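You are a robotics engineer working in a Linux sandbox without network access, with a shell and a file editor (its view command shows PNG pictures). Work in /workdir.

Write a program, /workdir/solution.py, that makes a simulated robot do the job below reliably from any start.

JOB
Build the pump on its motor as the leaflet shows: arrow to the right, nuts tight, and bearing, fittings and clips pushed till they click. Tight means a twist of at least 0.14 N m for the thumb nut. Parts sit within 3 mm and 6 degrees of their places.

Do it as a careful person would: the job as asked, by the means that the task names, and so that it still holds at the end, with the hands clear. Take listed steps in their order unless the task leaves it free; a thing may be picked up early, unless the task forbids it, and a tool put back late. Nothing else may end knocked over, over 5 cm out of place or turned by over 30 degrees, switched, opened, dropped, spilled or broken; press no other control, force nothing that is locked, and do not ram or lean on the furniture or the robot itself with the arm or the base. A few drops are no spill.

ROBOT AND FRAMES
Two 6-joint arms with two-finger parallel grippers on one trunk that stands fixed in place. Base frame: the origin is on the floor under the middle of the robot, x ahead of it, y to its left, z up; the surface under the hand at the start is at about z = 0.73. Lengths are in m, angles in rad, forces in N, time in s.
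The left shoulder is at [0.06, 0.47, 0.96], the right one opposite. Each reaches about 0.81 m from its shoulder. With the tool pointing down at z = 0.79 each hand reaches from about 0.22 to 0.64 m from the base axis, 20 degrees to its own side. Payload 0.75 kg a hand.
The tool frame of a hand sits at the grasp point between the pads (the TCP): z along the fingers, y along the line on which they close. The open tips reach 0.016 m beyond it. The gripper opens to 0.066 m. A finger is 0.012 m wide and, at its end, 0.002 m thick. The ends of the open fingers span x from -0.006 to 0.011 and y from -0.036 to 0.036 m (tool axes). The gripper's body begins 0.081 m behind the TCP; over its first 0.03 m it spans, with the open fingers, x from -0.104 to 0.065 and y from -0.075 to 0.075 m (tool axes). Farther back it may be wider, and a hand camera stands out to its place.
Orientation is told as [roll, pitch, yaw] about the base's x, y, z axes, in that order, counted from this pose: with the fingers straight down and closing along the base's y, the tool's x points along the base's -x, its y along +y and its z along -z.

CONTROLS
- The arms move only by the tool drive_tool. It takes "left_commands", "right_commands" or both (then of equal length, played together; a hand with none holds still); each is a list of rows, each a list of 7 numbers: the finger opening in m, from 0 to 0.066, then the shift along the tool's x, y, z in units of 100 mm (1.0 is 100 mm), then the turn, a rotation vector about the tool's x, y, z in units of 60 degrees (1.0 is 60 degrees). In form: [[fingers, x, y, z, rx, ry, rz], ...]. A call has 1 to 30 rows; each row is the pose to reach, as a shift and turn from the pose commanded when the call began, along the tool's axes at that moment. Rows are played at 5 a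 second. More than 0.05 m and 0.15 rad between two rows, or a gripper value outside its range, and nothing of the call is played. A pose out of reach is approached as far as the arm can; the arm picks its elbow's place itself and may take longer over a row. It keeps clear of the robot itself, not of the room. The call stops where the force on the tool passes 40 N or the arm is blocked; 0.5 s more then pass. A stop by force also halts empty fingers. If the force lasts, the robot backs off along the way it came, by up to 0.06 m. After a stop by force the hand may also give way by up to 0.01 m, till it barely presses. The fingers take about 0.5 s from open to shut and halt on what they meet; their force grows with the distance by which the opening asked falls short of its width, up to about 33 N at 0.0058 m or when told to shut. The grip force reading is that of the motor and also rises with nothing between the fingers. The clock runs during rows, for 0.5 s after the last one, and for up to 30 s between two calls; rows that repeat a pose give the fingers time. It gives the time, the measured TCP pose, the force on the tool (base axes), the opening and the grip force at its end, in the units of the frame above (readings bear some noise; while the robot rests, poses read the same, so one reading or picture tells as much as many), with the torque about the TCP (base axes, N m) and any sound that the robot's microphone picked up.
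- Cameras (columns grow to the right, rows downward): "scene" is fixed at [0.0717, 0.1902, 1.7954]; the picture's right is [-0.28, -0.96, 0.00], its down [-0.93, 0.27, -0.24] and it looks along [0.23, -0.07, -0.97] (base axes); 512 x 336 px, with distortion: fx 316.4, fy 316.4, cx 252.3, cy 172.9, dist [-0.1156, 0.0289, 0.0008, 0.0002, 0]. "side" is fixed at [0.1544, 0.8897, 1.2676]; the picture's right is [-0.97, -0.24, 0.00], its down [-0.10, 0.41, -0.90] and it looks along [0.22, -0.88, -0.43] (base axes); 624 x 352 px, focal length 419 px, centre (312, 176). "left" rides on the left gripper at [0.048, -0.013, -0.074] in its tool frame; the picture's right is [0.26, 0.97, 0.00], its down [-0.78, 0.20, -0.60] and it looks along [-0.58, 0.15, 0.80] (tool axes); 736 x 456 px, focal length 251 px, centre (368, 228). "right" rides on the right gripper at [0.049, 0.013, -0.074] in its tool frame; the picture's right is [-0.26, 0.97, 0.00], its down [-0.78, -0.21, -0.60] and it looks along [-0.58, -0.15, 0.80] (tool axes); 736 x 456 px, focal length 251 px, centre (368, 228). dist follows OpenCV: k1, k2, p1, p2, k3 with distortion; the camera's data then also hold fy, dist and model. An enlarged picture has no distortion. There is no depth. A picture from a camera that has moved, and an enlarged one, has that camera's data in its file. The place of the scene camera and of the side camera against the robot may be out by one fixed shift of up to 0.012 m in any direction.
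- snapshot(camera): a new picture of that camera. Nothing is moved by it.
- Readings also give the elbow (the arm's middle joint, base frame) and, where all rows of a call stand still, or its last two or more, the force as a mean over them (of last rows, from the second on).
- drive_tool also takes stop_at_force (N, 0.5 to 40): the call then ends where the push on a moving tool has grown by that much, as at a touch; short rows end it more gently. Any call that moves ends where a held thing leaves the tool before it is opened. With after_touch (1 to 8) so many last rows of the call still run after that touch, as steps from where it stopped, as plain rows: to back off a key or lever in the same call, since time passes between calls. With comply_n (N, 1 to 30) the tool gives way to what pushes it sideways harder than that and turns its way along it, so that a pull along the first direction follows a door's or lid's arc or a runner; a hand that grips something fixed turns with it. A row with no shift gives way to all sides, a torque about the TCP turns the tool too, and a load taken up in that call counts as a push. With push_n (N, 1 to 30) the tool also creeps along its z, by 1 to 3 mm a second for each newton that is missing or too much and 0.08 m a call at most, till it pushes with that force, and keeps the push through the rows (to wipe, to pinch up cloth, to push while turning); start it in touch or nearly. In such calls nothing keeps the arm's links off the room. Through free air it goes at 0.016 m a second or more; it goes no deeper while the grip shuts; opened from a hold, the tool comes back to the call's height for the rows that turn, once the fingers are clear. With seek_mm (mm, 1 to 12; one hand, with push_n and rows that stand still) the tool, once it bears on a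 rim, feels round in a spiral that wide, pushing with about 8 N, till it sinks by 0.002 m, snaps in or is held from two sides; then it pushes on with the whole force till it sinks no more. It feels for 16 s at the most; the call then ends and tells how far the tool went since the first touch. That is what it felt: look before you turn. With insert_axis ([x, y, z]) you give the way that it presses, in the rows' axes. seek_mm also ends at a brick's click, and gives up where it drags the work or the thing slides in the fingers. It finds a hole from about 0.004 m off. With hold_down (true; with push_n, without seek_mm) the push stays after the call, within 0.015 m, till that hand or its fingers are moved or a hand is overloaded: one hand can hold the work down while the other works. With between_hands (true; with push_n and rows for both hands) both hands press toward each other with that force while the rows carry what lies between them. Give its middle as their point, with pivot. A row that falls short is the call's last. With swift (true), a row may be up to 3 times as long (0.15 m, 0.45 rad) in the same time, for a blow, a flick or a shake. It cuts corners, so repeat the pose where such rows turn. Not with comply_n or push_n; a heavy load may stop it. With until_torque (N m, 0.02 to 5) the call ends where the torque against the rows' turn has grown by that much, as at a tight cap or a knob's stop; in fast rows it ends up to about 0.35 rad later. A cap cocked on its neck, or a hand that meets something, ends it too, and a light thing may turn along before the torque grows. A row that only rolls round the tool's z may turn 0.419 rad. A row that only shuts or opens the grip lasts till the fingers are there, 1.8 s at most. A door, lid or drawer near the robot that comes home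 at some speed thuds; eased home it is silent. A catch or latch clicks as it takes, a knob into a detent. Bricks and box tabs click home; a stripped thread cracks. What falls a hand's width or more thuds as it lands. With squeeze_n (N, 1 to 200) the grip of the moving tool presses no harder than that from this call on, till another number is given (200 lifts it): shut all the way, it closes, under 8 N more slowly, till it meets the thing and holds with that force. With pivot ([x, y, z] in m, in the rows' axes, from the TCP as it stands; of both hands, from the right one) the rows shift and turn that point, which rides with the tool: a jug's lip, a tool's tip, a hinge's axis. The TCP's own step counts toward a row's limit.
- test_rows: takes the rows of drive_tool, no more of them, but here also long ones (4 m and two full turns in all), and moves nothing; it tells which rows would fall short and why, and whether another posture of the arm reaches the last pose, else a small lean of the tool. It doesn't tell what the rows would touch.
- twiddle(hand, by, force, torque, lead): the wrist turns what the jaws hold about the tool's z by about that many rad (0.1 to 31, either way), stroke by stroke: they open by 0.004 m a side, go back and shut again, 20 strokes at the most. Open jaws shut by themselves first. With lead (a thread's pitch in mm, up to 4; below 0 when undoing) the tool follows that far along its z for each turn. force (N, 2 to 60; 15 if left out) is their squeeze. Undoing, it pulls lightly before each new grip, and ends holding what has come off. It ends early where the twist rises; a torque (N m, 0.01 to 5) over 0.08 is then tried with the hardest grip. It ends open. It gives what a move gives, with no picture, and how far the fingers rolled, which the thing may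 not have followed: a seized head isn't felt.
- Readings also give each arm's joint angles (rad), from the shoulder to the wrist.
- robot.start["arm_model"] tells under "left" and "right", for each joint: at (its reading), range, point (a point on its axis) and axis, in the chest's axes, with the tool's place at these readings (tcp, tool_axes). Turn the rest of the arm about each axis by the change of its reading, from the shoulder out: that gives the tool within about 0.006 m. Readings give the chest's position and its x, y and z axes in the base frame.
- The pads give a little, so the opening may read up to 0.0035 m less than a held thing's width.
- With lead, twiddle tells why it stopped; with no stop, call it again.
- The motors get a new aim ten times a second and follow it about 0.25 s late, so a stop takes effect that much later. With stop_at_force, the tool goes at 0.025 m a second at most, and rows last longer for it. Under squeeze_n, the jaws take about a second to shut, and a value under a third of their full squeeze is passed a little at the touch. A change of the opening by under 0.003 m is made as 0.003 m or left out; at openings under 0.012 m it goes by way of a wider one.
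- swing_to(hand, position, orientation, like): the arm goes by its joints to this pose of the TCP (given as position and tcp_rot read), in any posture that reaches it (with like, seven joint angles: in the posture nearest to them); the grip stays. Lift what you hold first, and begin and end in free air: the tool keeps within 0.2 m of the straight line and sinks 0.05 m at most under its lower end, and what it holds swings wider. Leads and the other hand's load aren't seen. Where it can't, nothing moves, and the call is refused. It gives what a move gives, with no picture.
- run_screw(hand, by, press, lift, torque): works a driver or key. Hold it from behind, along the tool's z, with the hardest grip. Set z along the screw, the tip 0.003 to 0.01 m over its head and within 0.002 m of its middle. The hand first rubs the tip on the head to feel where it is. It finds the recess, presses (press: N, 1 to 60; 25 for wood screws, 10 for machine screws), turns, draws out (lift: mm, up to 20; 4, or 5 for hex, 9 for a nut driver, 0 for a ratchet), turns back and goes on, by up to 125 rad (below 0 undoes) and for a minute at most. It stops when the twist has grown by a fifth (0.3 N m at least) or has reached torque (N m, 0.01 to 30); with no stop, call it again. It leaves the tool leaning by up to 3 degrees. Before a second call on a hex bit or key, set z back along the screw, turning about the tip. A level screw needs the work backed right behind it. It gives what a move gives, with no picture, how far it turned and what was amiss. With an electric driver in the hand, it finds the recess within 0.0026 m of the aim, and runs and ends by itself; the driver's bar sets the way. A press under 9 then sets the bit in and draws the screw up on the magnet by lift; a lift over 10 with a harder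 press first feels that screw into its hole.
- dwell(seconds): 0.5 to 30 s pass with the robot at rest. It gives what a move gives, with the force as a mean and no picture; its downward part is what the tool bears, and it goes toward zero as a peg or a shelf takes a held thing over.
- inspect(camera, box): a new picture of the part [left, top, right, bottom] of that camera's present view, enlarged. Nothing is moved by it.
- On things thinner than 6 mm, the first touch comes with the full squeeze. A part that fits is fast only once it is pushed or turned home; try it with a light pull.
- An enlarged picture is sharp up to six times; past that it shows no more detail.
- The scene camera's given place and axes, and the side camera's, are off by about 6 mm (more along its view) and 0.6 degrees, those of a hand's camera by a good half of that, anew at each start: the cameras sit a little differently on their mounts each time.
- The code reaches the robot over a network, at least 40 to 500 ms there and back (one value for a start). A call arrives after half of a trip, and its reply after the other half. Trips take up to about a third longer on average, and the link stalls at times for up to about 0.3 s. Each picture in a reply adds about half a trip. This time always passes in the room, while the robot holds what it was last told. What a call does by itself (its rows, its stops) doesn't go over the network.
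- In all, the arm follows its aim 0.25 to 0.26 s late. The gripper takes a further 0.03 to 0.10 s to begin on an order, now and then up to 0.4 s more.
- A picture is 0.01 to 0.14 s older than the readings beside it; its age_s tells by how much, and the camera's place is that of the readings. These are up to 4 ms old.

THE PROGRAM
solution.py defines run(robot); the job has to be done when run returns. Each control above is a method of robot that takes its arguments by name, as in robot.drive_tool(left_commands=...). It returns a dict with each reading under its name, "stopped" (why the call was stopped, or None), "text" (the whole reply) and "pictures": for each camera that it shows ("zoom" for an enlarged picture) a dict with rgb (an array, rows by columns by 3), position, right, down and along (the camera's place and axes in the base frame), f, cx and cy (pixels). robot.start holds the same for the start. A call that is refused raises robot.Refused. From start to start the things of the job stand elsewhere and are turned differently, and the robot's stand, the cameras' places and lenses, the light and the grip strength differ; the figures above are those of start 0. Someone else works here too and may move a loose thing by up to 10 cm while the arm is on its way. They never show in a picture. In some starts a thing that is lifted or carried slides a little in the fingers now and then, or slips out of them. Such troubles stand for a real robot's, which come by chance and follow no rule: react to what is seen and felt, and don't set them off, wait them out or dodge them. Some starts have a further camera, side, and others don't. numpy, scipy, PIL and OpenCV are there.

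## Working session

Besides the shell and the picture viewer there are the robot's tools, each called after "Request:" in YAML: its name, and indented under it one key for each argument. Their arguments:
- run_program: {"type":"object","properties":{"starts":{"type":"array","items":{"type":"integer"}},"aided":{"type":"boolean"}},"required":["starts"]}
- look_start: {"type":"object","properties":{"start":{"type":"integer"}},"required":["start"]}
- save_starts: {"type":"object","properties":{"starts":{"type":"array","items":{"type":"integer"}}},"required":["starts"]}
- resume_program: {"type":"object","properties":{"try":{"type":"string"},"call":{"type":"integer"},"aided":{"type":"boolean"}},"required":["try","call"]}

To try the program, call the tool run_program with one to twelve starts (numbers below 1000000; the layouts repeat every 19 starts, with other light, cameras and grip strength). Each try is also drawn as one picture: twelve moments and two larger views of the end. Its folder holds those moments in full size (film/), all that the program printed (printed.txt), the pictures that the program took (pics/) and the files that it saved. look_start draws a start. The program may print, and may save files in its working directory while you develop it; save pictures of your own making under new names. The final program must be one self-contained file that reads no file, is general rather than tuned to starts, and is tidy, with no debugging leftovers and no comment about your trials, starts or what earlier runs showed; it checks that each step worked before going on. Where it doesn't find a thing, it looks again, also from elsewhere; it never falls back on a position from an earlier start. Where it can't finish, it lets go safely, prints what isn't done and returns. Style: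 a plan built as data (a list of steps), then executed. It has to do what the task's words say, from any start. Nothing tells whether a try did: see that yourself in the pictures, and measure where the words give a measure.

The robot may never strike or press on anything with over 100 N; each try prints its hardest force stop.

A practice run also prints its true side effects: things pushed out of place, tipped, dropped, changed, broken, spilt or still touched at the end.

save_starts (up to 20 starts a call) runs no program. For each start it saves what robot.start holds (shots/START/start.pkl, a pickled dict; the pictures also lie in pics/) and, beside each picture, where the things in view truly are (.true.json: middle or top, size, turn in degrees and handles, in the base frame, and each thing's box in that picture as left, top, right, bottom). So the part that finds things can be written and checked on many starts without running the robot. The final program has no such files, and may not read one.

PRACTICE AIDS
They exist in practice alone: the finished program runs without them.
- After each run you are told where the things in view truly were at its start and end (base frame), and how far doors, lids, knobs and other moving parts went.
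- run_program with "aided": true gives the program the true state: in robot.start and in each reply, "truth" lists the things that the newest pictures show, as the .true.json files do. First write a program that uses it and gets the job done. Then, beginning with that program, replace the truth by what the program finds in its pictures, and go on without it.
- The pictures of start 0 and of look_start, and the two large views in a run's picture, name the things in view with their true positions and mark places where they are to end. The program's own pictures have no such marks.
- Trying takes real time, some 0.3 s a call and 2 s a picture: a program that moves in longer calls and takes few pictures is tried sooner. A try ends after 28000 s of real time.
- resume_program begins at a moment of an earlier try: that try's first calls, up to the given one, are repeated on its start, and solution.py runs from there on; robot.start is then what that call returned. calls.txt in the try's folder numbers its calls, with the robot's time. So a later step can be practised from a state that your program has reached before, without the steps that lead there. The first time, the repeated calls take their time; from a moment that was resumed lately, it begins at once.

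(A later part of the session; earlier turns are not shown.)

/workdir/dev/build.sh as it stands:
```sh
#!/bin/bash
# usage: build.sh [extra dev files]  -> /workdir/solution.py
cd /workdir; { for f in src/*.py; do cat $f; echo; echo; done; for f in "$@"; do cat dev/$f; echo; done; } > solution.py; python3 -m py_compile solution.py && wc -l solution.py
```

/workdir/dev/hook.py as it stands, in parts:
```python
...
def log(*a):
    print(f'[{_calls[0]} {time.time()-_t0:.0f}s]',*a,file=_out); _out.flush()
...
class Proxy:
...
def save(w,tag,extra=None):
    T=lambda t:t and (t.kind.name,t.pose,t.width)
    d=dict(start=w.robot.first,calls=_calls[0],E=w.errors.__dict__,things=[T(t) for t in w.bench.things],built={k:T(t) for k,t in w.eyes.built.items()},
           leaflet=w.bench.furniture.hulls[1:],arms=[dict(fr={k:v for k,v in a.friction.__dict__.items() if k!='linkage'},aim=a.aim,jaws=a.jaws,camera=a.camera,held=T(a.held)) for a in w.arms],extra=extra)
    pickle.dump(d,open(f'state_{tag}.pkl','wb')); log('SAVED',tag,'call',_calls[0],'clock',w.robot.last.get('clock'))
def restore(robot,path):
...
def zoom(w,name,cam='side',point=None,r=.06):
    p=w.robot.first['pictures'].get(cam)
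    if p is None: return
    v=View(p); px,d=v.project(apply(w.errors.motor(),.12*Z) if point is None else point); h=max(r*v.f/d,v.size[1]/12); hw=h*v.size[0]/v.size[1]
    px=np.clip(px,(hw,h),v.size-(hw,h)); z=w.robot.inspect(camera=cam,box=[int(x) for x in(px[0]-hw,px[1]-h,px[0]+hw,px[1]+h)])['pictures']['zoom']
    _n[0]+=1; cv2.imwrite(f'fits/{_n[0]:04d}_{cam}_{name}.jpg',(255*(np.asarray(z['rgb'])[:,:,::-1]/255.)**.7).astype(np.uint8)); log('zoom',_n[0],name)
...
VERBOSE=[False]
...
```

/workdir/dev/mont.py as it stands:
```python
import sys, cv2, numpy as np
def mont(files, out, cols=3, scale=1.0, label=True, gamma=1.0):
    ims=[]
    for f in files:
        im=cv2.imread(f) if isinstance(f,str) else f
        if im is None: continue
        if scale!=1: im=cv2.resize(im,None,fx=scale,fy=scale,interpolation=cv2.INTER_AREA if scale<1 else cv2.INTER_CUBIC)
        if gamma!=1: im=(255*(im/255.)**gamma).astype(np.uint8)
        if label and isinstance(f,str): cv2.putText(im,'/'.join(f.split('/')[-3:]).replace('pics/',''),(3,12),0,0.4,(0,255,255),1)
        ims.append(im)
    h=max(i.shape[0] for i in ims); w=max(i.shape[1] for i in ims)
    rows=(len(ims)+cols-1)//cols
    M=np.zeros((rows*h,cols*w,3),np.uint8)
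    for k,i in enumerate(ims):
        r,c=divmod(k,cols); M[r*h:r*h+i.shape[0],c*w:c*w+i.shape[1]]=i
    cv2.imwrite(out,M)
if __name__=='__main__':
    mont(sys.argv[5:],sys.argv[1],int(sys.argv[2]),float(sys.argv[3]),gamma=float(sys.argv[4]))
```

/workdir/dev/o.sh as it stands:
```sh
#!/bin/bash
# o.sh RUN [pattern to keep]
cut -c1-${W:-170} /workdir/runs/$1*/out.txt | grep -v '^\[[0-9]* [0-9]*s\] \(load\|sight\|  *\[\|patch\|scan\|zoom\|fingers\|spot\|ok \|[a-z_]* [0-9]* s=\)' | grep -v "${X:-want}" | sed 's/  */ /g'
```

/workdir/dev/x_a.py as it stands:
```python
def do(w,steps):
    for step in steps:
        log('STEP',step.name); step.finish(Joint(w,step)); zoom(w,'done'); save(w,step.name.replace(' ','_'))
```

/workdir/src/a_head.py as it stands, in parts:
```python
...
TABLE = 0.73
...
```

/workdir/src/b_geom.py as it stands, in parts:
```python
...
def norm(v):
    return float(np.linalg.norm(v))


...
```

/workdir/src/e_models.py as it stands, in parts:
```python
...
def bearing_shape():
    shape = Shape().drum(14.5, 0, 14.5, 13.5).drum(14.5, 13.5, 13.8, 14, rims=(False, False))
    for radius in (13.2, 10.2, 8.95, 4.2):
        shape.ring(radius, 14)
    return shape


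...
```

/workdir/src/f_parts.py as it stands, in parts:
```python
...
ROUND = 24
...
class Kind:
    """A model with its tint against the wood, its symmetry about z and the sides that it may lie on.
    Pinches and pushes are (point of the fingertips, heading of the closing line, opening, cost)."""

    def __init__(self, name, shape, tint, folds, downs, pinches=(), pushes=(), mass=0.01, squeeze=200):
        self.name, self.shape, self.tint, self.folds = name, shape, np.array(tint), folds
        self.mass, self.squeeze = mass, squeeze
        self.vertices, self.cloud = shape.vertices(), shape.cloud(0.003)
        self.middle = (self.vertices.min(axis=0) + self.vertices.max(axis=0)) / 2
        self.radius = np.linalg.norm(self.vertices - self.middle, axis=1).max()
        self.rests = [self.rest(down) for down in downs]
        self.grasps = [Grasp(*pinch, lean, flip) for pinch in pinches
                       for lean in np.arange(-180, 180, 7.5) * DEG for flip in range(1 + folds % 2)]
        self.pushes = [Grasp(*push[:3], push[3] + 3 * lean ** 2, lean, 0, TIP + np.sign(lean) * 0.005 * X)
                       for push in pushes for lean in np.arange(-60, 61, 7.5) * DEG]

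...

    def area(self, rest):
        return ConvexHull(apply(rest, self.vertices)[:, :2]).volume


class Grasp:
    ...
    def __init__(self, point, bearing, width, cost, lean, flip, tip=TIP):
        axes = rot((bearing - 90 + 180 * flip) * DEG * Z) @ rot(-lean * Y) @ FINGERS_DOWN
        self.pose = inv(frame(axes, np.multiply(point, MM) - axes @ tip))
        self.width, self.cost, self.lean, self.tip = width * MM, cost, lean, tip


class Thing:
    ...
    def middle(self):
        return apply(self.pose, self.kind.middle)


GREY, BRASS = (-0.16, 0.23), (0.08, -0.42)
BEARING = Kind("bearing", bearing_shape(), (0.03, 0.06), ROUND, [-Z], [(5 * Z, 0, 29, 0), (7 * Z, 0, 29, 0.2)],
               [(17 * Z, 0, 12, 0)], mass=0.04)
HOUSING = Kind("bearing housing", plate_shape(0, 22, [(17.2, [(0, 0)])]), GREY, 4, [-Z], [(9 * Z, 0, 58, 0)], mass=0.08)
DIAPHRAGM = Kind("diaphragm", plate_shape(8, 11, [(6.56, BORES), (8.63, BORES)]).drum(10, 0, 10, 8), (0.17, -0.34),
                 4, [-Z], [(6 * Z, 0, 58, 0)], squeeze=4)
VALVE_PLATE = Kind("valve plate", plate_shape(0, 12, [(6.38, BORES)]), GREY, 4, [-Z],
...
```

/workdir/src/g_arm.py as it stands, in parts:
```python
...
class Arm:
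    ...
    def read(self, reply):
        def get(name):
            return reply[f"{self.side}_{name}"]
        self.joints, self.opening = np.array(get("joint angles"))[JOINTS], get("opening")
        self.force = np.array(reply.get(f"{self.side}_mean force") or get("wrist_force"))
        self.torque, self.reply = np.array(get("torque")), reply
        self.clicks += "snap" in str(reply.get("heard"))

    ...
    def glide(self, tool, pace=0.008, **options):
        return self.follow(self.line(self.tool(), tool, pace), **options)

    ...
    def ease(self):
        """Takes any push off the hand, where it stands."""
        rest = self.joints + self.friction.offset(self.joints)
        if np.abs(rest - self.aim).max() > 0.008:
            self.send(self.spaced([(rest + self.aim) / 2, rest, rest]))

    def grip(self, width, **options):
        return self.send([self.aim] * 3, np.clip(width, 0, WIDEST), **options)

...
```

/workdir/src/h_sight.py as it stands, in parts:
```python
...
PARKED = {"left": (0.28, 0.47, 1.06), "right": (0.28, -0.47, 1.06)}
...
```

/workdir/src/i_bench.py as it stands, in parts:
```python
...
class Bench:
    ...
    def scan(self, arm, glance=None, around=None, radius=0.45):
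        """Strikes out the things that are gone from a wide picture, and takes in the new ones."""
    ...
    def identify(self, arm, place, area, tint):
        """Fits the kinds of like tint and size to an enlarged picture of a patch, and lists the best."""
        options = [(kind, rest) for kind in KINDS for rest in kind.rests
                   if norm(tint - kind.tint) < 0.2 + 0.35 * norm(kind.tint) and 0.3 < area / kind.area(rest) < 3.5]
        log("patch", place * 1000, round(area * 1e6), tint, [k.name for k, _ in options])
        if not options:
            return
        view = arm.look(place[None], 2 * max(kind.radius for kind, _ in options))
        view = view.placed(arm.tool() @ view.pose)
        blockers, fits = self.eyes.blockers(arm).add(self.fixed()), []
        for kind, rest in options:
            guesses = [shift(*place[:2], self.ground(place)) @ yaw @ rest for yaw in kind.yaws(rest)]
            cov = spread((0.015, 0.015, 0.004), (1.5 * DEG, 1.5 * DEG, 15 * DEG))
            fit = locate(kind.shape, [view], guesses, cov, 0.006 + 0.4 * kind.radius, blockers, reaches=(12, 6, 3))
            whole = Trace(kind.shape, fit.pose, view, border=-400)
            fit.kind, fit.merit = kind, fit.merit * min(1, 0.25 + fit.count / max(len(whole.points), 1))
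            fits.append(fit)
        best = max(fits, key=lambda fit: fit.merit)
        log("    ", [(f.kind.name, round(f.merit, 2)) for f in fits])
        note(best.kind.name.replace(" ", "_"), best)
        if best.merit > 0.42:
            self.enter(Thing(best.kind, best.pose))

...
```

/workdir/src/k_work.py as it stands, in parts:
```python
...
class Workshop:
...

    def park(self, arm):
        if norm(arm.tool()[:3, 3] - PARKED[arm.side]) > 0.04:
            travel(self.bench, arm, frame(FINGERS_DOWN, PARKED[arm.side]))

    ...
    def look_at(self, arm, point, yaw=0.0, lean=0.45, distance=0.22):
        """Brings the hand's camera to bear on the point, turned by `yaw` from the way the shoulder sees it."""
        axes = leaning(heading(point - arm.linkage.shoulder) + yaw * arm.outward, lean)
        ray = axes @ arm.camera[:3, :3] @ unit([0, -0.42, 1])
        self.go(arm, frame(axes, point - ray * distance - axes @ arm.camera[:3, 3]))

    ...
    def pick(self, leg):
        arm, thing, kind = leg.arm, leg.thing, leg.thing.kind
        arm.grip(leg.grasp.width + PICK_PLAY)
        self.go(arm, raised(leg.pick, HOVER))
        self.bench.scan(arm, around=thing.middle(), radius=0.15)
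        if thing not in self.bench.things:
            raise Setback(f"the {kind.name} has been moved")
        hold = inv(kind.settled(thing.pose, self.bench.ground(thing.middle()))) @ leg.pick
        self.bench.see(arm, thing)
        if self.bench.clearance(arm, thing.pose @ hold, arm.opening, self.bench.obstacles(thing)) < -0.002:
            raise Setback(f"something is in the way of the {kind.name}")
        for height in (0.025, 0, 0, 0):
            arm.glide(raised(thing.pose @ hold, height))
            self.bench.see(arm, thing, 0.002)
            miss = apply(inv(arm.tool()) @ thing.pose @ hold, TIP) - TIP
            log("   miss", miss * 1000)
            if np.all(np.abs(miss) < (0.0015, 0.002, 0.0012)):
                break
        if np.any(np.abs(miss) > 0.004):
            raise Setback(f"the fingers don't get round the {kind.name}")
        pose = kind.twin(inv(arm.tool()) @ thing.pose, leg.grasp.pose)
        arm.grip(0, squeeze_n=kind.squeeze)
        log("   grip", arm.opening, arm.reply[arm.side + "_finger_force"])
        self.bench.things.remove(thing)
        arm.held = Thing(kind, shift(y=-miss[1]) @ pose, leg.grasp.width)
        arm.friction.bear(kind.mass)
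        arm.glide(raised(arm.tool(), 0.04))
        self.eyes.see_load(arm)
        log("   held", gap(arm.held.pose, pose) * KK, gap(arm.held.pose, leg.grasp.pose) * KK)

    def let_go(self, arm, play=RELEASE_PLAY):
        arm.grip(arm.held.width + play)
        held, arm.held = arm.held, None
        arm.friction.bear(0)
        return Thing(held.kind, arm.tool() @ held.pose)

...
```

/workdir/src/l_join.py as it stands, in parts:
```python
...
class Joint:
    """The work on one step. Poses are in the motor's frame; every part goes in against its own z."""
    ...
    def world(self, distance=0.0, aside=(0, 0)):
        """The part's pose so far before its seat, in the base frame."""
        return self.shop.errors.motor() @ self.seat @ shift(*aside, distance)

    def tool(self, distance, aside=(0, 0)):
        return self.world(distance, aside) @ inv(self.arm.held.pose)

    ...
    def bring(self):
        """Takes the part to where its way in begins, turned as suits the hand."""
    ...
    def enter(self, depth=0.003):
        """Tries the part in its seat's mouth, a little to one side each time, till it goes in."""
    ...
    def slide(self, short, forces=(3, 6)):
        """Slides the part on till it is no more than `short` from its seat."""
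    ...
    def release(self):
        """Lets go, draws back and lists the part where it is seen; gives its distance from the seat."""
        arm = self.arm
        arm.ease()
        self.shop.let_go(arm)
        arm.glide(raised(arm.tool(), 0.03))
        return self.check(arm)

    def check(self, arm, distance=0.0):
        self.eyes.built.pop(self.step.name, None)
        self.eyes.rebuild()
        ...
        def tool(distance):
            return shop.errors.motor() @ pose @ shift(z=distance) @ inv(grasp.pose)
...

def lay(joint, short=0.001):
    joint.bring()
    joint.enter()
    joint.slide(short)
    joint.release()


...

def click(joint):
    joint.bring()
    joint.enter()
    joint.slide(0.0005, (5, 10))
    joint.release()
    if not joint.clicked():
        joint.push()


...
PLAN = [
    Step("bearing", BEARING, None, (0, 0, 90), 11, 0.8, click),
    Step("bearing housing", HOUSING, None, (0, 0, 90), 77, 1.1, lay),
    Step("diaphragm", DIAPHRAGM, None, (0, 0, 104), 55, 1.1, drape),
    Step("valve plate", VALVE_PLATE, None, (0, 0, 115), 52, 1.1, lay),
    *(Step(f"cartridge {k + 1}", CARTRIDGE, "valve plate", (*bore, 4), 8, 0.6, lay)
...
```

```bash
cd /workdir; grep 'patch\|scan' runs/021_start0/out.txt | cut -c1-150 | sed 's/  */ /g' | head -48; python3 dev/mont.py dev/m.png 3 0.55 1 runs/021_start0/fits/{0028,0045,0031}*.jpg
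```

```text
[47 78s] scan 16 [ 4.46 0.21 -0.33]
[47 78s] patch [430.59 270.88 738. ] 1744 [-0.25 0.32] ['bearing housing', 'valve plate', 'cover', 'fitting']
[48 79s] patch [ 556.3 -209.58 738. ] 1646 [-0.42 0.59] ['clip']
[49 81s] patch [502.19 262.32 738. ] 1333 [-0.16 0.23] ['bearing housing', 'valve plate', 'cover', 'fitting']
[50 82s] patch [ 459.39 -250.77 738. ] 1453 [-0.48 0.64] ['clip']
[51 84s] patch [546.5 -28.87 738. ] 511 [ 0.26 -0.06] ['cartridge']
[52 85s] patch [ 475.68 -168.32 738. ] 352 [ 0.09 -0.45] ['thumb nut']
[53 86s] patch [538.72 155.81 738. ] 344 [ 0.5 -0.02] ['cartridge', 'cartridge']
[54 87s] patch [593.45 -9.91 738. ] 69 [-0.11 0.17] []
[54 87s] patch [600.05 8.44 738. ] 55 [-0.1 0.17] []
[56 89s] scan 24 [ 4.57 0.21 -0.32]
[56 89s] patch [268.26 -77.19 738. ] 5145 [-0.16 0.26] ['bearing housing', 'valve plate', 'cover', 'holder']
[57 91s] patch [269.04 324.91 738. ] 1917 [-0.17 0.25] ['bearing housing', 'valve plate', 'cover', 'fitting']
[58 92s] patch [ 311.54 -243.7 738. ] 1300 [-0.16 0.23] ['bearing housing', 'valve plate', 'cover', 'fitting']
[59 94s] patch [349.25 -12.42 738. ] 765 [ 0.09 -0.16] ['thumb nut']
[60 95s] patch [350. 138.94 738. ] 727 [-0.15 0.22] ['fitting']
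[61 96s] patch [548.54 -28.13 738. ] 558 [ 0.17 -0.04] ['bearing', 'cartridge']
[62 97s] patch [ 410.42 -109.65 738. ] 395 [ 0.08 -0.42] ['thumb nut']
[63 98s] patch [ 343.59 -185.77 738. ] 361 [ 0.07 -0.42] ['thumb nut']
[64 99s] patch [ 363.34 -101.14 738. ] 355 [ 0.07 -0.4 ] ['thumb nut']
[65 100s] patch [293.77 195.81 738. ] 304 [0.46 0.03] ['cartridge', 'cartridge']
[66 101s] patch [245.41 169.4 738. ] 269 [0.45 0.01] ['cartridge', 'cartridge']
[69 106s] scan 36 [ 4.46 0.21 -0.33]
[69 106s] patch [219.29 -77.96 738. ] 72 [-0.03 0.1 ] []
[71 108s] scan 37 [ 4.46 0.21 -0.33]
[74 114s] scan 38 [ 4.44 0.2 -0.34]
[74 114s] patch [612.96 383.58 738. ] 4273 [ 0.17 -0.34] ['diaphragm']
[75 115s] patch [429.68 270.47 738. ] 2090 [-0.26 0.32] ['bearing housing', 'valve plate', 'cover', 'fitting']
[76 117s] patch [599.53 7.21 738. ] 400 [-0.12 0.18] ['bearing', 'fitting']
[77 118s] patch [570.17 -73.27 738. ] 171 [-0.11 0.18] []
[79 121s] scan 42 [ 4.48 0.2 -0.33]
[79 121s] patch [387.83 270.74 738. ] 11873 [-0.26 0.32] ['cover', 'holder']
[80 122s] patch [375.45 146.35 738. ] 3909 [-0.15 0.22] ['bearing housing', 'valve plate', 'cover', 'fitting', 'holder']
[81 124s] patch [601.78 13.31 738. ] 289 [-0.1 0.14] ['bearing']
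[82 125s] patch [683.22 236.97 738. ] 236 [-0.09 0.13] ['bearing']
[83 126s] patch [635.23 105.05 738. ] 189 [-0.09 0.15] []
[83 126s] patch [654.9 158.98 738. ] 193 [-0.09 0.14] []
[83 126s] patch [378.06 -4.12 738. ] 143 [0.59 0. ] ['cartridge', 'cartridge']
[86 130s] scan 48 [ 4.55 0.2 -0.34]
[88 132s] scan 49 [ 4.51 0.2 -0.34]
[88 132s] patch [467.07 67.63 738. ] 328 [-0.1 0.16] ['bearing']
[89 133s] patch [695.81 273.16 738. ] 272 [-0.1 0.16] ['bearing']
[90 134s] patch [498.64 697.66 738. ] 47 [-0. -0.11] []
[92 137s] scan 52 [ 4.57 0.2 -0.33]
[92 138s] patch [549.69 -29.28 738. ] 341 [ 0.39 -0.11] ['cartridge', 'cartridge']
[95 142s] scan 54 [ 4.54 0.2 -0.33]
[95 142s] patch [658.9 169.98 738. ] 308 [-0.09 0.15] ['bearing']
[96 143s] patch [681.58 232.3 738. ] 226 [-0.09 0.14] ['bearing']
```

View /workdir/dev/m.png

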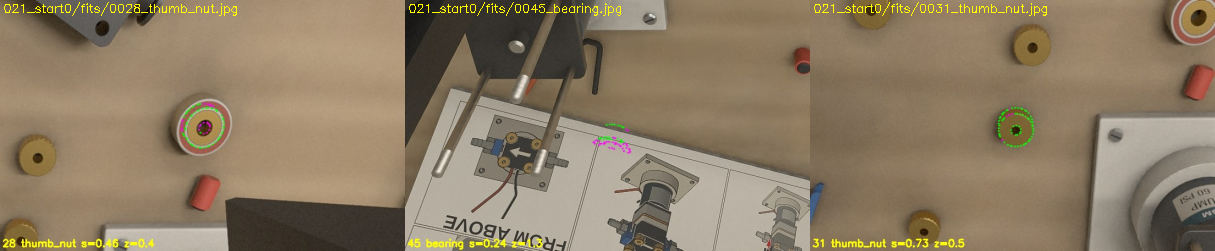

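```bash
cd /workdir; python3 - <<'E'
s=open('src/i_bench.py').read()
s=s.replace('''                   if norm(tint - kind.tint) < 0.2 + 0.35 * norm(kind.tint) and 0.3 < area / kind.area(rest) < 3.5]''','''                   if kind.resembles(tint) and 0.3 < area / kind.area(rest) < 3.5]''')
open('src/i_bench.py','w').write(s)
s=open('src/f_parts.py').read()
s=s.replace("self.name, self.shape, self.tint, self.folds = name, shape, np.array(tint), folds","self.name, self.shape, self.tints, self.folds = name, shape, np.reshape(tints, (-1, 2)), folds")
s=s.replace("def __init__(self, name, shape, tint, folds","def __init__(self, name, shape, tints, folds").replace("A model with its tint against","A model with its tints against")
s=s.replace('''    def area(self, rest):''','''    def resembles(self, tint):
        return any(norm(tint - own) < 0.2 + 0.35 * norm(own) for own in self.tints)

    def area(self, rest):''')
s=s.replace('''GREY, BRASS = (-0.16, 0.23), (0.08, -0.42)
BEARING = Kind("bearing", bearing_shape(), (0.03, 0.06), ROUND, [-Z], [(5 * Z, 0, 29, 0), (7 * Z, 0, 29, 0.2)],
               [(17 * Z, 0, 12, 0)], mass=0.04)''','''GREY, BRASS = (-0.16, 0.23), (0.08, -0.42)
BEARING = Kind("bearing", bearing_shape(), [(0.03, 0.06), (0.15, -0.12)], ROUND, [-Z],
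               [(5 * Z, 0, 29, 0), (7 * Z, 0, 29, 0.2)], [(17 * Z, 0, 12, 0)], mass=0.04)''')
open('src/f_parts.py','w').write(s)
E
cat > dev/x_t.py <<'E'
def run(robot):
    w,_=restore(Proxy(robot),'/workdir/runs/021_start0/state_survey.pkl'); VERBOSE[0]=True
    w.bench.things=[t for t in w.bench.things if norm(t.middle()[:2]-(.349,-.015))>.01]
    do(w,PLAN[:9])
E
dev/build.sh hook.py x_a.py x_t.py
```

```text
1863 solution.py
```

Request:
resume_program:
  try: "021_start0"
  call: 90

```text
start 0: the program crashed; ended at 200 s after 12 calls; force stops 0; side effects: none; picture: runs/022_start0/film.png
truly, at the start (base frame, m): bearing housing middle [0.259, 0.318, 0.741], turned -129.0 degrees; pump diaphragm middle [0.614, 0.382, 0.735], turned 68.0 degrees; valve plate middle [0.376, 0.145, 0.736], turned -18.0 degrees; valve cartridge middle [0.248, 0.166, 0.739], turned -177.0 degrees; valve cartridge middle [0.295, 0.192, 0.739], turned 119.0 degrees; valve cartridge middle [0.541, 0.153, 0.739], turned 93.0 degrees; valve cartridge middle [0.386, -0.007, 0.736], turned -105.0 degrees; pump cover middle [0.27, -0.081, 0.745], turned -123.0 degrees; drive bearing middle [0.349, -0.015, 0.737], turned 174.0 degrees; thumb nut middle [0.363, -0.102, 0.737], turned 104.0 degrees; thumb nut middle [0.344, -0.186, 0.737], turned 27.0 degrees; thumb nut middle [0.477, -0.168, 0.737], turned -171.0 degrees; thumb nut middle [0.41, -0.11, 0.737], turned 145.0 degrees; port fitting middle [0.505, 0.257, 0.742], turned 76.0 degrees; port clip middle [0.561, -0.21, 0.737], turned 168.0 degrees; port fitting middle [0.311, -0.244, 0.742], turned 54.0 degrees
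truly, at the end (base frame, m): bearing housing middle [0.259, 0.318, 0.741], turned -129.0 degrees; pump diaphragm middle [0.614, 0.382, 0.735], turned 68.0 degrees; valve plate middle [0.376, 0.145, 0.736], turned -18.0 degrees; valve cartridge middle [0.248, 0.166, 0.739], turned -177.0 degrees; valve cartridge middle [0.295, 0.192, 0.739], turned 119.0 degrees; valve cartridge middle [0.541, 0.153, 0.739], turned 93.0 degrees; valve cartridge middle [0.386, -0.007, 0.736], turned -105.0 degrees; pump cover middle [0.27, -0.081, 0.745], turned -123.0 degrees; drive bearing middle [0.366, 0.07, 0.737], turned 174.0 degrees; thumb nut middle [0.363, -0.102, 0.737], turned 104.0 degrees; thumb nut middle [0.344, -0.186, 0.737], turned 27.0 degrees; thumb nut middle [0.477, -0.168, 0.737], turned -171.0 degrees; thumb nut middle [0.41, -0.11, 0.737], turned 145.0 degrees; port fitting middle [0.505, 0.257, 0.742], turned 76.0 degrees; port clip middle [0.561, -0.21, 0.737], turned 168.0 degrees; port fitting middle [0.311, -0.244, 0.742], turned 54.0 degrees
Traceback (most recent call last):
  File "solution.py", line 1862, in run
    do(w,PLAN[:9])
    ~~^^^^^^^^^^^^
  File "solution.py", line 1857, in do
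    log('STEP',step.name); step.finish(Joint(w,step)); zoom(w,'done'); save(w,step.name.replace(' ','_'))
                           ~~~~~~~~~~~^^^^^^^^^^^^^^^
  File "solution.py", line 1742, in click
    joint.bring()
    ~~~~~~~~~~~^^
  File "solution.py", line 1637, in bring
    self.arm = arm = next((arm for arm in shop.arms if arm.held), None) or shop.fetch(self.kind, [self.world()], lift)
                                                                           ~~~~~~~~~~^^^^^^^^^^^^^^^^^^^^^^^^^^^^^^^^^
  File "solution.py", line 1584, in fetch
    self.pick(leg)
    ~~~~~~~~~^^^^^
  File "solution.py", line 1550, in pick
    self.bench.see(arm, thing, 0.002)
    ~~~~~~~~~~~~~~^^^^^^^^^^^^^^^^^^^
  File "solution.py", line 1186, in see
    raise Setback(f"the {kind.name} isn't where it was")
<run_path>.Setback: the bearing isn't where it was
```

```bash
cd /workdir; dev/o.sh 022
```

```text
[90 88s] STEP bearing
[95 97s] LEG bearing right 38 True 2.06 [347.33 -14.69 738.22] [457.33 0.28 822.26]
```

```bash
cd /workdir; python3 - <<'E'
s=open('src/l_join.py').read()
s=s.replace('''def lay(joint, short=0.001):
    joint.bring()
    joint.enter()
    joint.slide(short)
    joint.release()
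''','''    def placed(self):
        return self.step.name in self.eyes.built

    def recover(self):
        """Gets the hands free of whatever went wrong, and looks at what lies below them."""
        shop = self.shop
        for arm in shop.arms:
            if shop.parked(arm):
                continue
            arm.ease()
            if arm.held and arm.opening < 0.6 * arm.held.width:
                shop.let_go(arm)
            if arm.held and norm((arm.tool() @ arm.held.pose - self.world())[:3, 3]) < self.lead:
                arm.glide(self.tool(self.lead), 0.005, free=False)
            if not arm.held:
                shop.look_at(arm, np.append(arm.tool()[:2, 3], TABLE), lean=0.1, distance=0.33)
                shop.bench.scan(arm)


def lay(joint, short=0.001):
    joint.bring()
    joint.enter()
    joint.slide(short)
    joint.release()
''').replace('''        return self.check(arm)


    def placed''','''        return self.check(arm)

    def placed''')
s=s.replace('''def click(joint):
    joint.bring()
    joint.enter()
    joint.slide(0.0005, (5, 10))
    joint.release()
''','''def click(joint):
    if not joint.placed():
        joint.bring()
        joint.enter()
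        joint.slide(0.0005, (5, 10))
        joint.release()
''')
open('src/l_join.py','w').write(s)
s=open('src/k_work.py').read()
s=s.replace('''    def park(self, arm):
        if norm(arm.tool()[:3, 3] - PARKED[arm.side]) > 0.04:
''','''    def parked(self, arm):
        return norm(arm.tool()[:3, 3] - PARKED[arm.side]) < 0.04

    def park(self, arm):
        if not self.parked(arm):
''')
open('src/k_work.py','w').write(s)
E
cat > dev/x_a.py <<'E'
def do(w,steps,tries=4):
    for step in steps:
        log('STEP',step.name); j=Joint(w,step)
        for k in range(tries):
            try: step.finish(j); break
            except Setback as e:
                log('SETBACK',e); zoom(w,'setback'); save(w,'setback')
                if k==tries-1: return
                j.recover()
        zoom(w,'done'); save(w,step.name.replace(' ','_'))
    return True
E
dev/build.sh hook.py x_a.py x_t.py
```

```text
1893 solution.py
```

Request:
resume_program:
  try: "021_start0"
  call: 90

```text
start 0: the program ran to its end; ended at 419 s after 128 calls; force stops 0; side effects: quad diaphragm is still touched; picture: runs/023_start0/film.png
truly, at the start (base frame, m): bearing housing middle [0.259, 0.318, 0.741], turned -129.0 degrees; pump diaphragm middle [0.614, 0.382, 0.735], turned 68.0 degrees; valve plate middle [0.376, 0.145, 0.736], turned -18.0 degrees; valve cartridge middle [0.248, 0.166, 0.739], turned -177.0 degrees; valve cartridge middle [0.295, 0.192, 0.739], turned 119.0 degrees; valve cartridge middle [0.541, 0.153, 0.739], turned 93.0 degrees; valve cartridge middle [0.386, -0.007, 0.736], turned -105.0 degrees; pump cover middle [0.27, -0.081, 0.745], turned -123.0 degrees; drive bearing middle [0.349, -0.015, 0.737], turned 174.0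 degrees; thumb nut middle [0.363, -0.102, 0.737], turned 104.0 degrees; thumb nut middle [0.344, -0.186, 0.737], turned 27.0 degrees; thumb nut middle [0.477, -0.168, 0.737], turned -171.0 degrees; thumb nut middle [0.41, -0.11, 0.737], turned 145.0 degrees; port fitting middle [0.505, 0.257, 0.742], turned 76.0 degrees; port clip middle [0.561, -0.21, 0.737], turned 168.0 degrees; port fitting middle [0.311, -0.244, 0.742], turned 54.0 degrees
truly, at the end (base frame, m): bearing housing middle [0.461, 0.0, 0.833], turned -90.0 degrees; pump diaphragm middle [0.458, -0.003, 0.959], turned 2.0 degrees; valve plate middle [0.376, 0.145, 0.736], turned -18.0 degrees; valve cartridge middle [0.248, 0.166, 0.739], turned -177.0 degrees; valve cartridge middle [0.295, 0.192, 0.739], turned 119.0 degrees; valve cartridge middle [0.541, 0.153, 0.739], turned 93.0 degrees; valve cartridge middle [0.386, -0.007, 0.736], turned -105.0 degrees; pump cover middle [0.27, -0.081, 0.745], turned -123.0 degrees; drive bearing middle [0.46, 0.0, 0.829], turned -136.0 degrees; thumb nut middle [0.363, -0.102, 0.737], turned 104.0 degrees; thumb nut middle [0.344, -0.186, 0.737], turned 27.0 degrees; thumb nut middle [0.477, -0.168, 0.737], turned -171.0 degrees; thumb nut middle [0.41, -0.11, 0.737], turned 145.0 degrees; port fitting middle [0.505, 0.257, 0.742], turned 76.0 degrees; port clip middle [0.561, -0.21, 0.737], turned 168.0 degrees; port fitting middle [0.311, -0.244, 0.742], turned 54.0 degrees
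```

```bash
cd /workdir; dev/o.sh 023
```

```text
[90 0s] STEP bearing
[95 11s] LEG bearing right 38 True 2.06 [347.52 -14.61 738.07] [457.33 0.28 822.26]
[102 24s] SETBACK the bearing isn't where it was
[103 25s] SAVED setback call 103 clock None
[106 32s] LEG bearing right 38 True 2.05 [363.25 72.1 736.61] [457.53 0.58 821.88]
[114 42s] miss [14.62 1.2 18.56]
[116 45s] miss [ 0.76 0.04 -1.54]
[118 47s] miss [4.49 0.1 1.88]
[120 49s] miss [-0.46 1.07 -0.54]
[121 51s] grip 0.028 32.6
[123 54s] held [ 0.27 -1.02 -0.32 -0.08 -0.17 0.06] [-0.18 0.07 -0.87 -0.22 0.1 0.17]
[125 62s] JOINT [-2.26 0.48 84.92 0.02 0. 0. ] F [ 0.9 1. -0.4] 28.0
[127 67s] JOINT [ 0.22 -0.55 15.12 -0. -0.15 0. ] F [ 0.7 0.4 -0.4] 28.0
[129 71s] JOINT [ 0.29 -0.99 6.06 -0.29 -0.21 0. ] F [ 0.8 1.7 -0.3] 28.0
[131 75s] JOINT [-0.08 -1.18 1.53 -0.31 -0.09 0. ] F [-0.3 -1.6 3.2] 28.0
[133 78s] JOINT [ 0.04 -1.22 1.51 -0.27 -0.19 0. ] F [-0.27 -0.24 8.7 ] 28.0
[136 82s] JOINT [-0.35 -0.87 1.91 -0.28 -0.35 0. ] F [-0.8 -0.7 -2.1] 28.0
[139 86s] CHECK bearing [ 0.16 -0.39 1.78 -0.34 0.13 -0. ]
[139 87s] PUSH right 37.5 0.012
[142 91s] tip [ 2.42 0.2 86.06]
[144 94s] tip [-0.33 -1.21 4.12]
[146 96s] tip [0.65 1.03 2.61]
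[148 97s] tip [0.5 1.35 0.61]
[151 102s] pushed 10 [ 3.64 3.97 11.54] [ 0.69 -0.56 14.05]
[152 104s] ROBOT drive_tool None [('heard', 'snap')]
[152 104s] pushed 16 [ 5.58 5.65 16.01] [ 1.22 0.9 12.71]
[155 108s] CHECK bearing [ 0.18 0.07 0.84 -0.37 0.01 -0. ]
[156 108s] SAVED bearing call 156 clock None
[156 108s] STEP bearing housing
[156 108s] LEG bearing housing left 22 True 0.39 [256.7 319.66 742.81] [457.18 0.56 822.33]
[164 122s] miss [ 9.24 1.01 23.75]
[166 124s] miss [0.45 0.34 0.07]
[167 126s] grip 0.0574 33.0
[169 129s] held [-0.13 -0.43 -0.04 0.04 0.04 0.09] [ 0.32 -0.08 0.03 -0.12 0.1 -0.04]
[171 137s] JOINT [-1.91 -1.16 96.27 -0.01 0.04 -0.26] F [-0.2 0. -1.2] 57.4
[173 141s] JOINT [ 0.12 0.64 78.02 0.16 0.13 -0.15] F [ 3.4 -2.7 -0.9] 57.4
[175 145s] JOINT [ 0.17 1.04 69.96 0.16 0.07 0.02] F [-0.2 -0.4 -2.2] 57.4
[177 150s] JOINT [0.71 1.09 9.77 0.42 0.06 0.08] F [ 0.4 -0.6 -1.7] 57.4
[179 154s] JOINT [ 0.75 -0.13 0.42 0.07 -0.04 0.21] F [ 2. -0.8 0.5] 57.4
[182 158s] CHECK bearing housing [ 0.69 -0.08 0.5 0.41 0.02 0.23]
[183 159s] SAVED bearing_housing call 183 clock None
[183 159s] STEP diaphragm
[183 159s] LEG diaphragm left 30 True 0.89 [611.08 382.3 735.88] [457.07 0.57 836.19]
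[190 171s] miss [13.74 -0.18 22.88]
[192 173s] miss [ 0.08 -2.16 0.63]
[194 175s] miss [-0.08 0.79 0.37]
[195 177s] grip 0.0522 3.2
[197 181s] held [-1.46 -1.17 0.88 0.4 -0.21 0.26] [-1.54 -0.37 1.25 0.43 -0.3 0.47]
[200 193s] JOINT [ 1.32 -2.07 71.93 -0.95 1.61 -1.02] F [ 1.6 -1.3 0.1] 52.2
[202 197s] JOINT [-0.02 -0. 55.56 -0.79 0.06 -0.02] F [-1.2 1.3 0.6] 52.2
[204 201s] JOINT [ 2.18 -1.38 51.78 -3.08 -0.42 0.15] F [1. 0.1 1.9] 52.2
[206 206s] SETBACK the diaphragm can't be made out in the fingers
[207 207s] SAVED setback call 207 clock None
[210 219s] SETBACK the diaphragm can't be made out in the fingers
[211 220s] SAVED setback call 211 clock None
[213 224s] SETBACK the diaphragm can't be made out in the fingers
[214 225s] SAVED setback call 214 clock None
[217 232s] SETBACK the diaphragm can't be made out in the fingers
[218 233s] SAVED setback call 218 clock None
```

```bash
cd /workdir; grep -n '^\[\(19[5-9]\|20[0-9]\|21[0-3]\) ' runs/023_start0/out.txt | grep 'load\|sight\|zoom' | cut -c1-110; grep want runs/023_start0/out.txt | sed -n '14,34p' | cut -c1-150
```

```text
166:[197 181s] load 65 s=0.41 z=1.9 n=717 [ 3.86 -0.37 22.45]
169:[200 193s] load 66 s=0.53 z=3.0 n=593 [ 2.54 -0.08 24.47]
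170:[200 193s] sight 67 s=0.72 z=0.8 n=446 [457.35   0.81 732.88]
173:[202 197s] load 68 s=0.54 z=2.5 n=654 [ 1.25  0.32 26.49]
174:[202 197s] sight 69 s=0.72 z=1.2 n=363 [456.89  -0.07 733.07]
177:[204 201s] load 70 s=0.53 z=1.0 n=681 [ 0.58  0.41 26.75]
178:[204 201s] sight 71 s=0.69 z=1.3 n=312 [457.25   1.2  731.78]
181:[206 206s] load 72 s=0.10 z=2.2 n=651 [-0.99  1.06 27.57]
182:[206 206s] load 73 s=0.23 z=1.8 n=208 [ 3.8   0.61 21.44]
184:[207 207s] zoom 74 setback
188:[210 219s] load 75 s=0.15 z=1.1 n=577 [ 1.42  0.41 27.12]
189:[210 219s] load 76 s=0.20 z=2.0 n=366 [10.5  -1.02 28.  ]
191:[211 220s] zoom 77 setback
194:[213 224s] load 78 s=0.16 z=1.9 n=582 [-0.33 -0.01 25.89]
195:[213 224s] load 79 s=0.19 z=1.8 n=286 [11.71 -0.25 27.97]
[126 66s]    want    3.0  104.6   69.6  -42.5 -173.1   46.3 | over    1.0    1.4   -2.6   -6.5    2.1    9.7 | mm    0.2    0.3   -0.1 | E   -0.9    0
[128 70s]    want   -0.5   14.2    8.4   -7.7  -22.4    3.3 | over    0.5    1.8   -1.4    0.7   -2.6    3.7 | mm    0.1    0.8   -0.2 | E   -0.8    0
[130 74s]    want    0.2   12.2    3.7   -8.4  -10.3    4.9 | over   -2.2   -3.2   -0.7    4.4   -1.7   -6.9 | mm    1.3    0.0    2.4 | E   -0.8    0
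[138 86s]    want   -0.0  -51.0  -19.5   26.3   69.7  -28.7 | over    0.0   -1.0    4.5    0.7   -4.7   -4.3 | mm   -0.5   -0.3   -0.6 | E   -0.8    0
[140 89s]    want   -2.6  -82.3 -118.7   49.3  205.6  -67.5 | over    2.6    3.3   -4.3    5.7    3.4   -2.5 | mm   -1.4    1.8   -0.8 | E   -0.8    0
[143 93s]    want   -2.2  109.8  106.9  -51.9 -220.3   53.1 | over    0.2    0.2    0.1   -9.1   -4.7    9.9 | mm    0.8    0.3    0.5 | E   -0.8    0
[145 95s]    want   -0.6    0.5   -0.1   10.8    6.1   -9.0 | over    0.6   -0.5    0.1    5.2    5.9   -5.0 | mm   -1.1   -0.3   -0.5 | E   -0.8    0
[147 97s]    want   -0.7    3.9    1.3   -6.9  -10.1    6.1 | over    0.7   -1.9    1.7    4.9    5.1   -1.1 | mm   -1.3   -0.4   -0.1 | E   -0.8    0
[149 99s]    want   -0.6    1.6   -1.8   -4.8   -4.9    0.6 | over    0.6    0.4   -3.2    3.8   -2.1   -2.6 | mm    0.3    1.4    1.2 | E   -0.8    0
[150 100s]    want   -0.5    9.8    7.0   -8.4  -11.9    7.7 | over    0.5   -3.8    2.0    6.4   -7.1   -7.7 | mm   -0.2    1.3    2.3 | E   -0.8    
[154 107s]    want    2.7  -44.4  -27.6   -8.7   74.7   -7.3 | over    0.3   -0.6    0.6   -7.3   -2.7    5.3 | mm    0.6   -0.0    0.5 | E   -0.8    
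[158 113s]    want -895.5 -1070.3  608.5  134.4 1111.3 -207.8 | over    2.5   -2.7    1.5   10.6    0.7   -9.2 | mm   -0.7    2.7    0.2 | E   -0.8   
[159 116s]    want  351.4  587.0  415.0  510.7 -793.4 -2315.1 | over   -7.4    7.0   -3.0    4.3   -5.6   -6.9 | mm    2.6    1.0   -1.4 | E   -1.2   
[163 121s]    want    8.5  120.4   10.6   78.4 -106.9 -102.1 | over   -3.5   -5.4    4.4   -4.4   -0.1   -0.9 | mm   -0.6    1.6    0.7 | E   -0.6   -
[165 124s]    want    0.5  100.4   -5.9   79.1  -73.4  -94.0 | over    1.5   -0.4    0.9   -1.1    3.4   -0.0 | mm   -1.2   -0.3    0.2 | E   -0.6    
[168 128s]    want    0.1 -151.6    0.0 -110.8  124.0  141.2 | over   -0.1    4.6   -2.0    5.8   -2.0   -5.2 | mm    0.7   -0.7   -0.8 | E   -0.6    
[170 136s]    want  428.0  602.5 -1665.5 -277.2  573.7 1547.2 | over    3.0   -7.5   -0.5    2.2    4.3   -2.2 | mm   -2.2   -1.1    4.7 | E   -0.6   
[172 140s]    want   -3.2    2.8   45.6    3.2  -46.9  -13.4 | over   -1.8    4.2   -0.6   -0.2   -0.1   -2.6 | mm    0.9    0.8   -2.4 | E   -0.5    
[174 144s]    want    1.1   -1.1   22.9    2.1  -25.2   -4.2 | over   -0.1    1.1    5.1   -2.1   -1.8   -0.8 | mm   -0.2    0.8   -2.5 | E   -0.4    
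[176 149s]    want    1.1   46.1  112.9   22.9 -154.3  -53.3 | over   -1.1    2.9   -2.9   -4.9    1.3    4.3 | mm    1.1    0.9   -1.1 | E   -0.4    
[178 153s]    want    0.5    9.0   21.8   11.7  -34.1  -15.4 | over   -0.5    1.0   -5.8   -3.7    4.1    6.4 | mm    0.9    0.1    1.0 | E   -0.4    
```

```bash
cd /workdir; python3 dev/mont.py dev/m.png 3 0.6 1 runs/023_start0/fits/{0065,0068,0070,0072,0074,0078}*.jpg
```

```text
(no output)
```

View /workdir/dev/m.png

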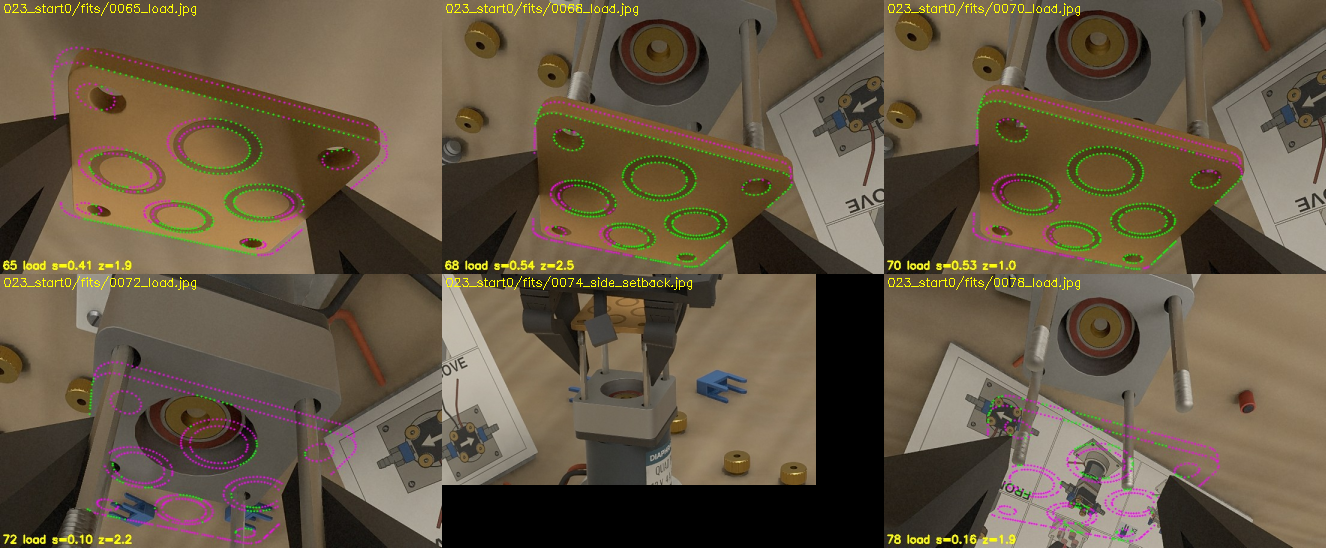

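```bash
cd /workdir; python3 - <<'E'
s=open('src/f_parts.py').read()
s=s.replace("mass=0.01, squeeze=200):","mass=0.01, squash=None):").replace("self.mass, self.squeeze = mass, squeeze","self.mass, self.squash = mass, squash").replace("squeeze=4)","squash=0.0015)")
open('src/f_parts.py','w').write(s)
s=open('src/k_work.py').read()
s=s.replace("arm.grip(0, squeeze_n=kind.squeeze)","arm.grip(leg.grasp.width - kind.squash if kind.squash else 0)")
open('src/k_work.py','w').write(s)
E
cat > dev/x_t.py <<'E'
def run(robot):
    w,_=restore(Proxy(robot),'/workdir/runs/023_start0/state_bearing_housing.pkl'); VERBOSE[0]=True
    do(w,PLAN[2:9],2)
E
dev/build.sh hook.py x_a.py x_t.py
```

```text
1892 solution.py
```

Request:
resume_program:
  try: "023_start0"
  call: 183

```text
start 0: the program ran to its end; ended at 779 s after 264 calls; force stops 0; side effects: quad valve is still touched; picture: runs/024_start0/film.png
truly, at the start (base frame, m): bearing housing middle [0.259, 0.318, 0.741], turned -129.0 degrees; pump diaphragm middle [0.614, 0.382, 0.735], turned 68.0 degrees; valve plate middle [0.376, 0.145, 0.736], turned -18.0 degrees; valve cartridge middle [0.248, 0.166, 0.739], turned -177.0 degrees; valve cartridge middle [0.295, 0.192, 0.739], turned 119.0 degrees; valve cartridge middle [0.541, 0.153, 0.739], turned 93.0 degrees; valve cartridge middle [0.386, -0.007, 0.736], turned -105.0 degrees; pump cover middle [0.27, -0.081, 0.745], turned -123.0 degrees; drive bearing middle [0.349, -0.015, 0.737], turned 174.0 degrees; thumb nut middle [0.363, -0.102, 0.737], turned 104.0 degrees; thumb nut middle [0.344, -0.186, 0.737], turned 27.0 degrees; thumb nut middle [0.477, -0.168, 0.737], turned -171.0 degrees; thumb nut middle [0.41, -0.11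, 0.737], turned 145.0 degrees; port fitting middle [0.505, 0.257, 0.742], turned 76.0 degrees; port clip middle [0.561, -0.21, 0.737], turned 168.0 degrees; port fitting middle [0.311, -0.244, 0.742], turned 54.0 degrees
truly, at the end (base frame, m): bearing housing middle [0.46, 0.0, 0.833], turned -90.0 degrees; pump diaphragm middle [0.459, 0.0, 0.842], turned 0.0 degrees; valve plate middle [0.46, -0.001, 0.854], turned 0.0 degrees; valve cartridge middle [0.248, 0.166, 0.739], turned -177.0 degrees; valve cartridge middle [0.295, 0.192, 0.739], turned 119.0 degrees; valve cartridge middle [0.471, -0.003, 0.878], turned 77.0 degrees; valve cartridge middle [0.386, -0.007, 0.736], turned -105.0 degrees; pump cover middle [0.27, -0.081, 0.745], turned -123.0 degrees; drive bearing middle [0.46, 0.0, 0.829], turned -136.0 degrees; thumb nut middle [0.363, -0.102, 0.737], turned 104.0 degrees; thumb nut middle [0.344, -0.186, 0.737], turned 27.0 degrees; thumb nut middle [0.477, -0.168, 0.737], turned -171.0 degrees; thumb nut middle [0.41, -0.11, 0.737], turned 145.0 degrees; port fitting middle [0.505, 0.257, 0.742], turned 76.0 degrees; port clip middle [0.561, -0.21, 0.737], turned 168.0 degrees; port fitting middle [0.311, -0.244, 0.742], turned 54.0 degrees
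```

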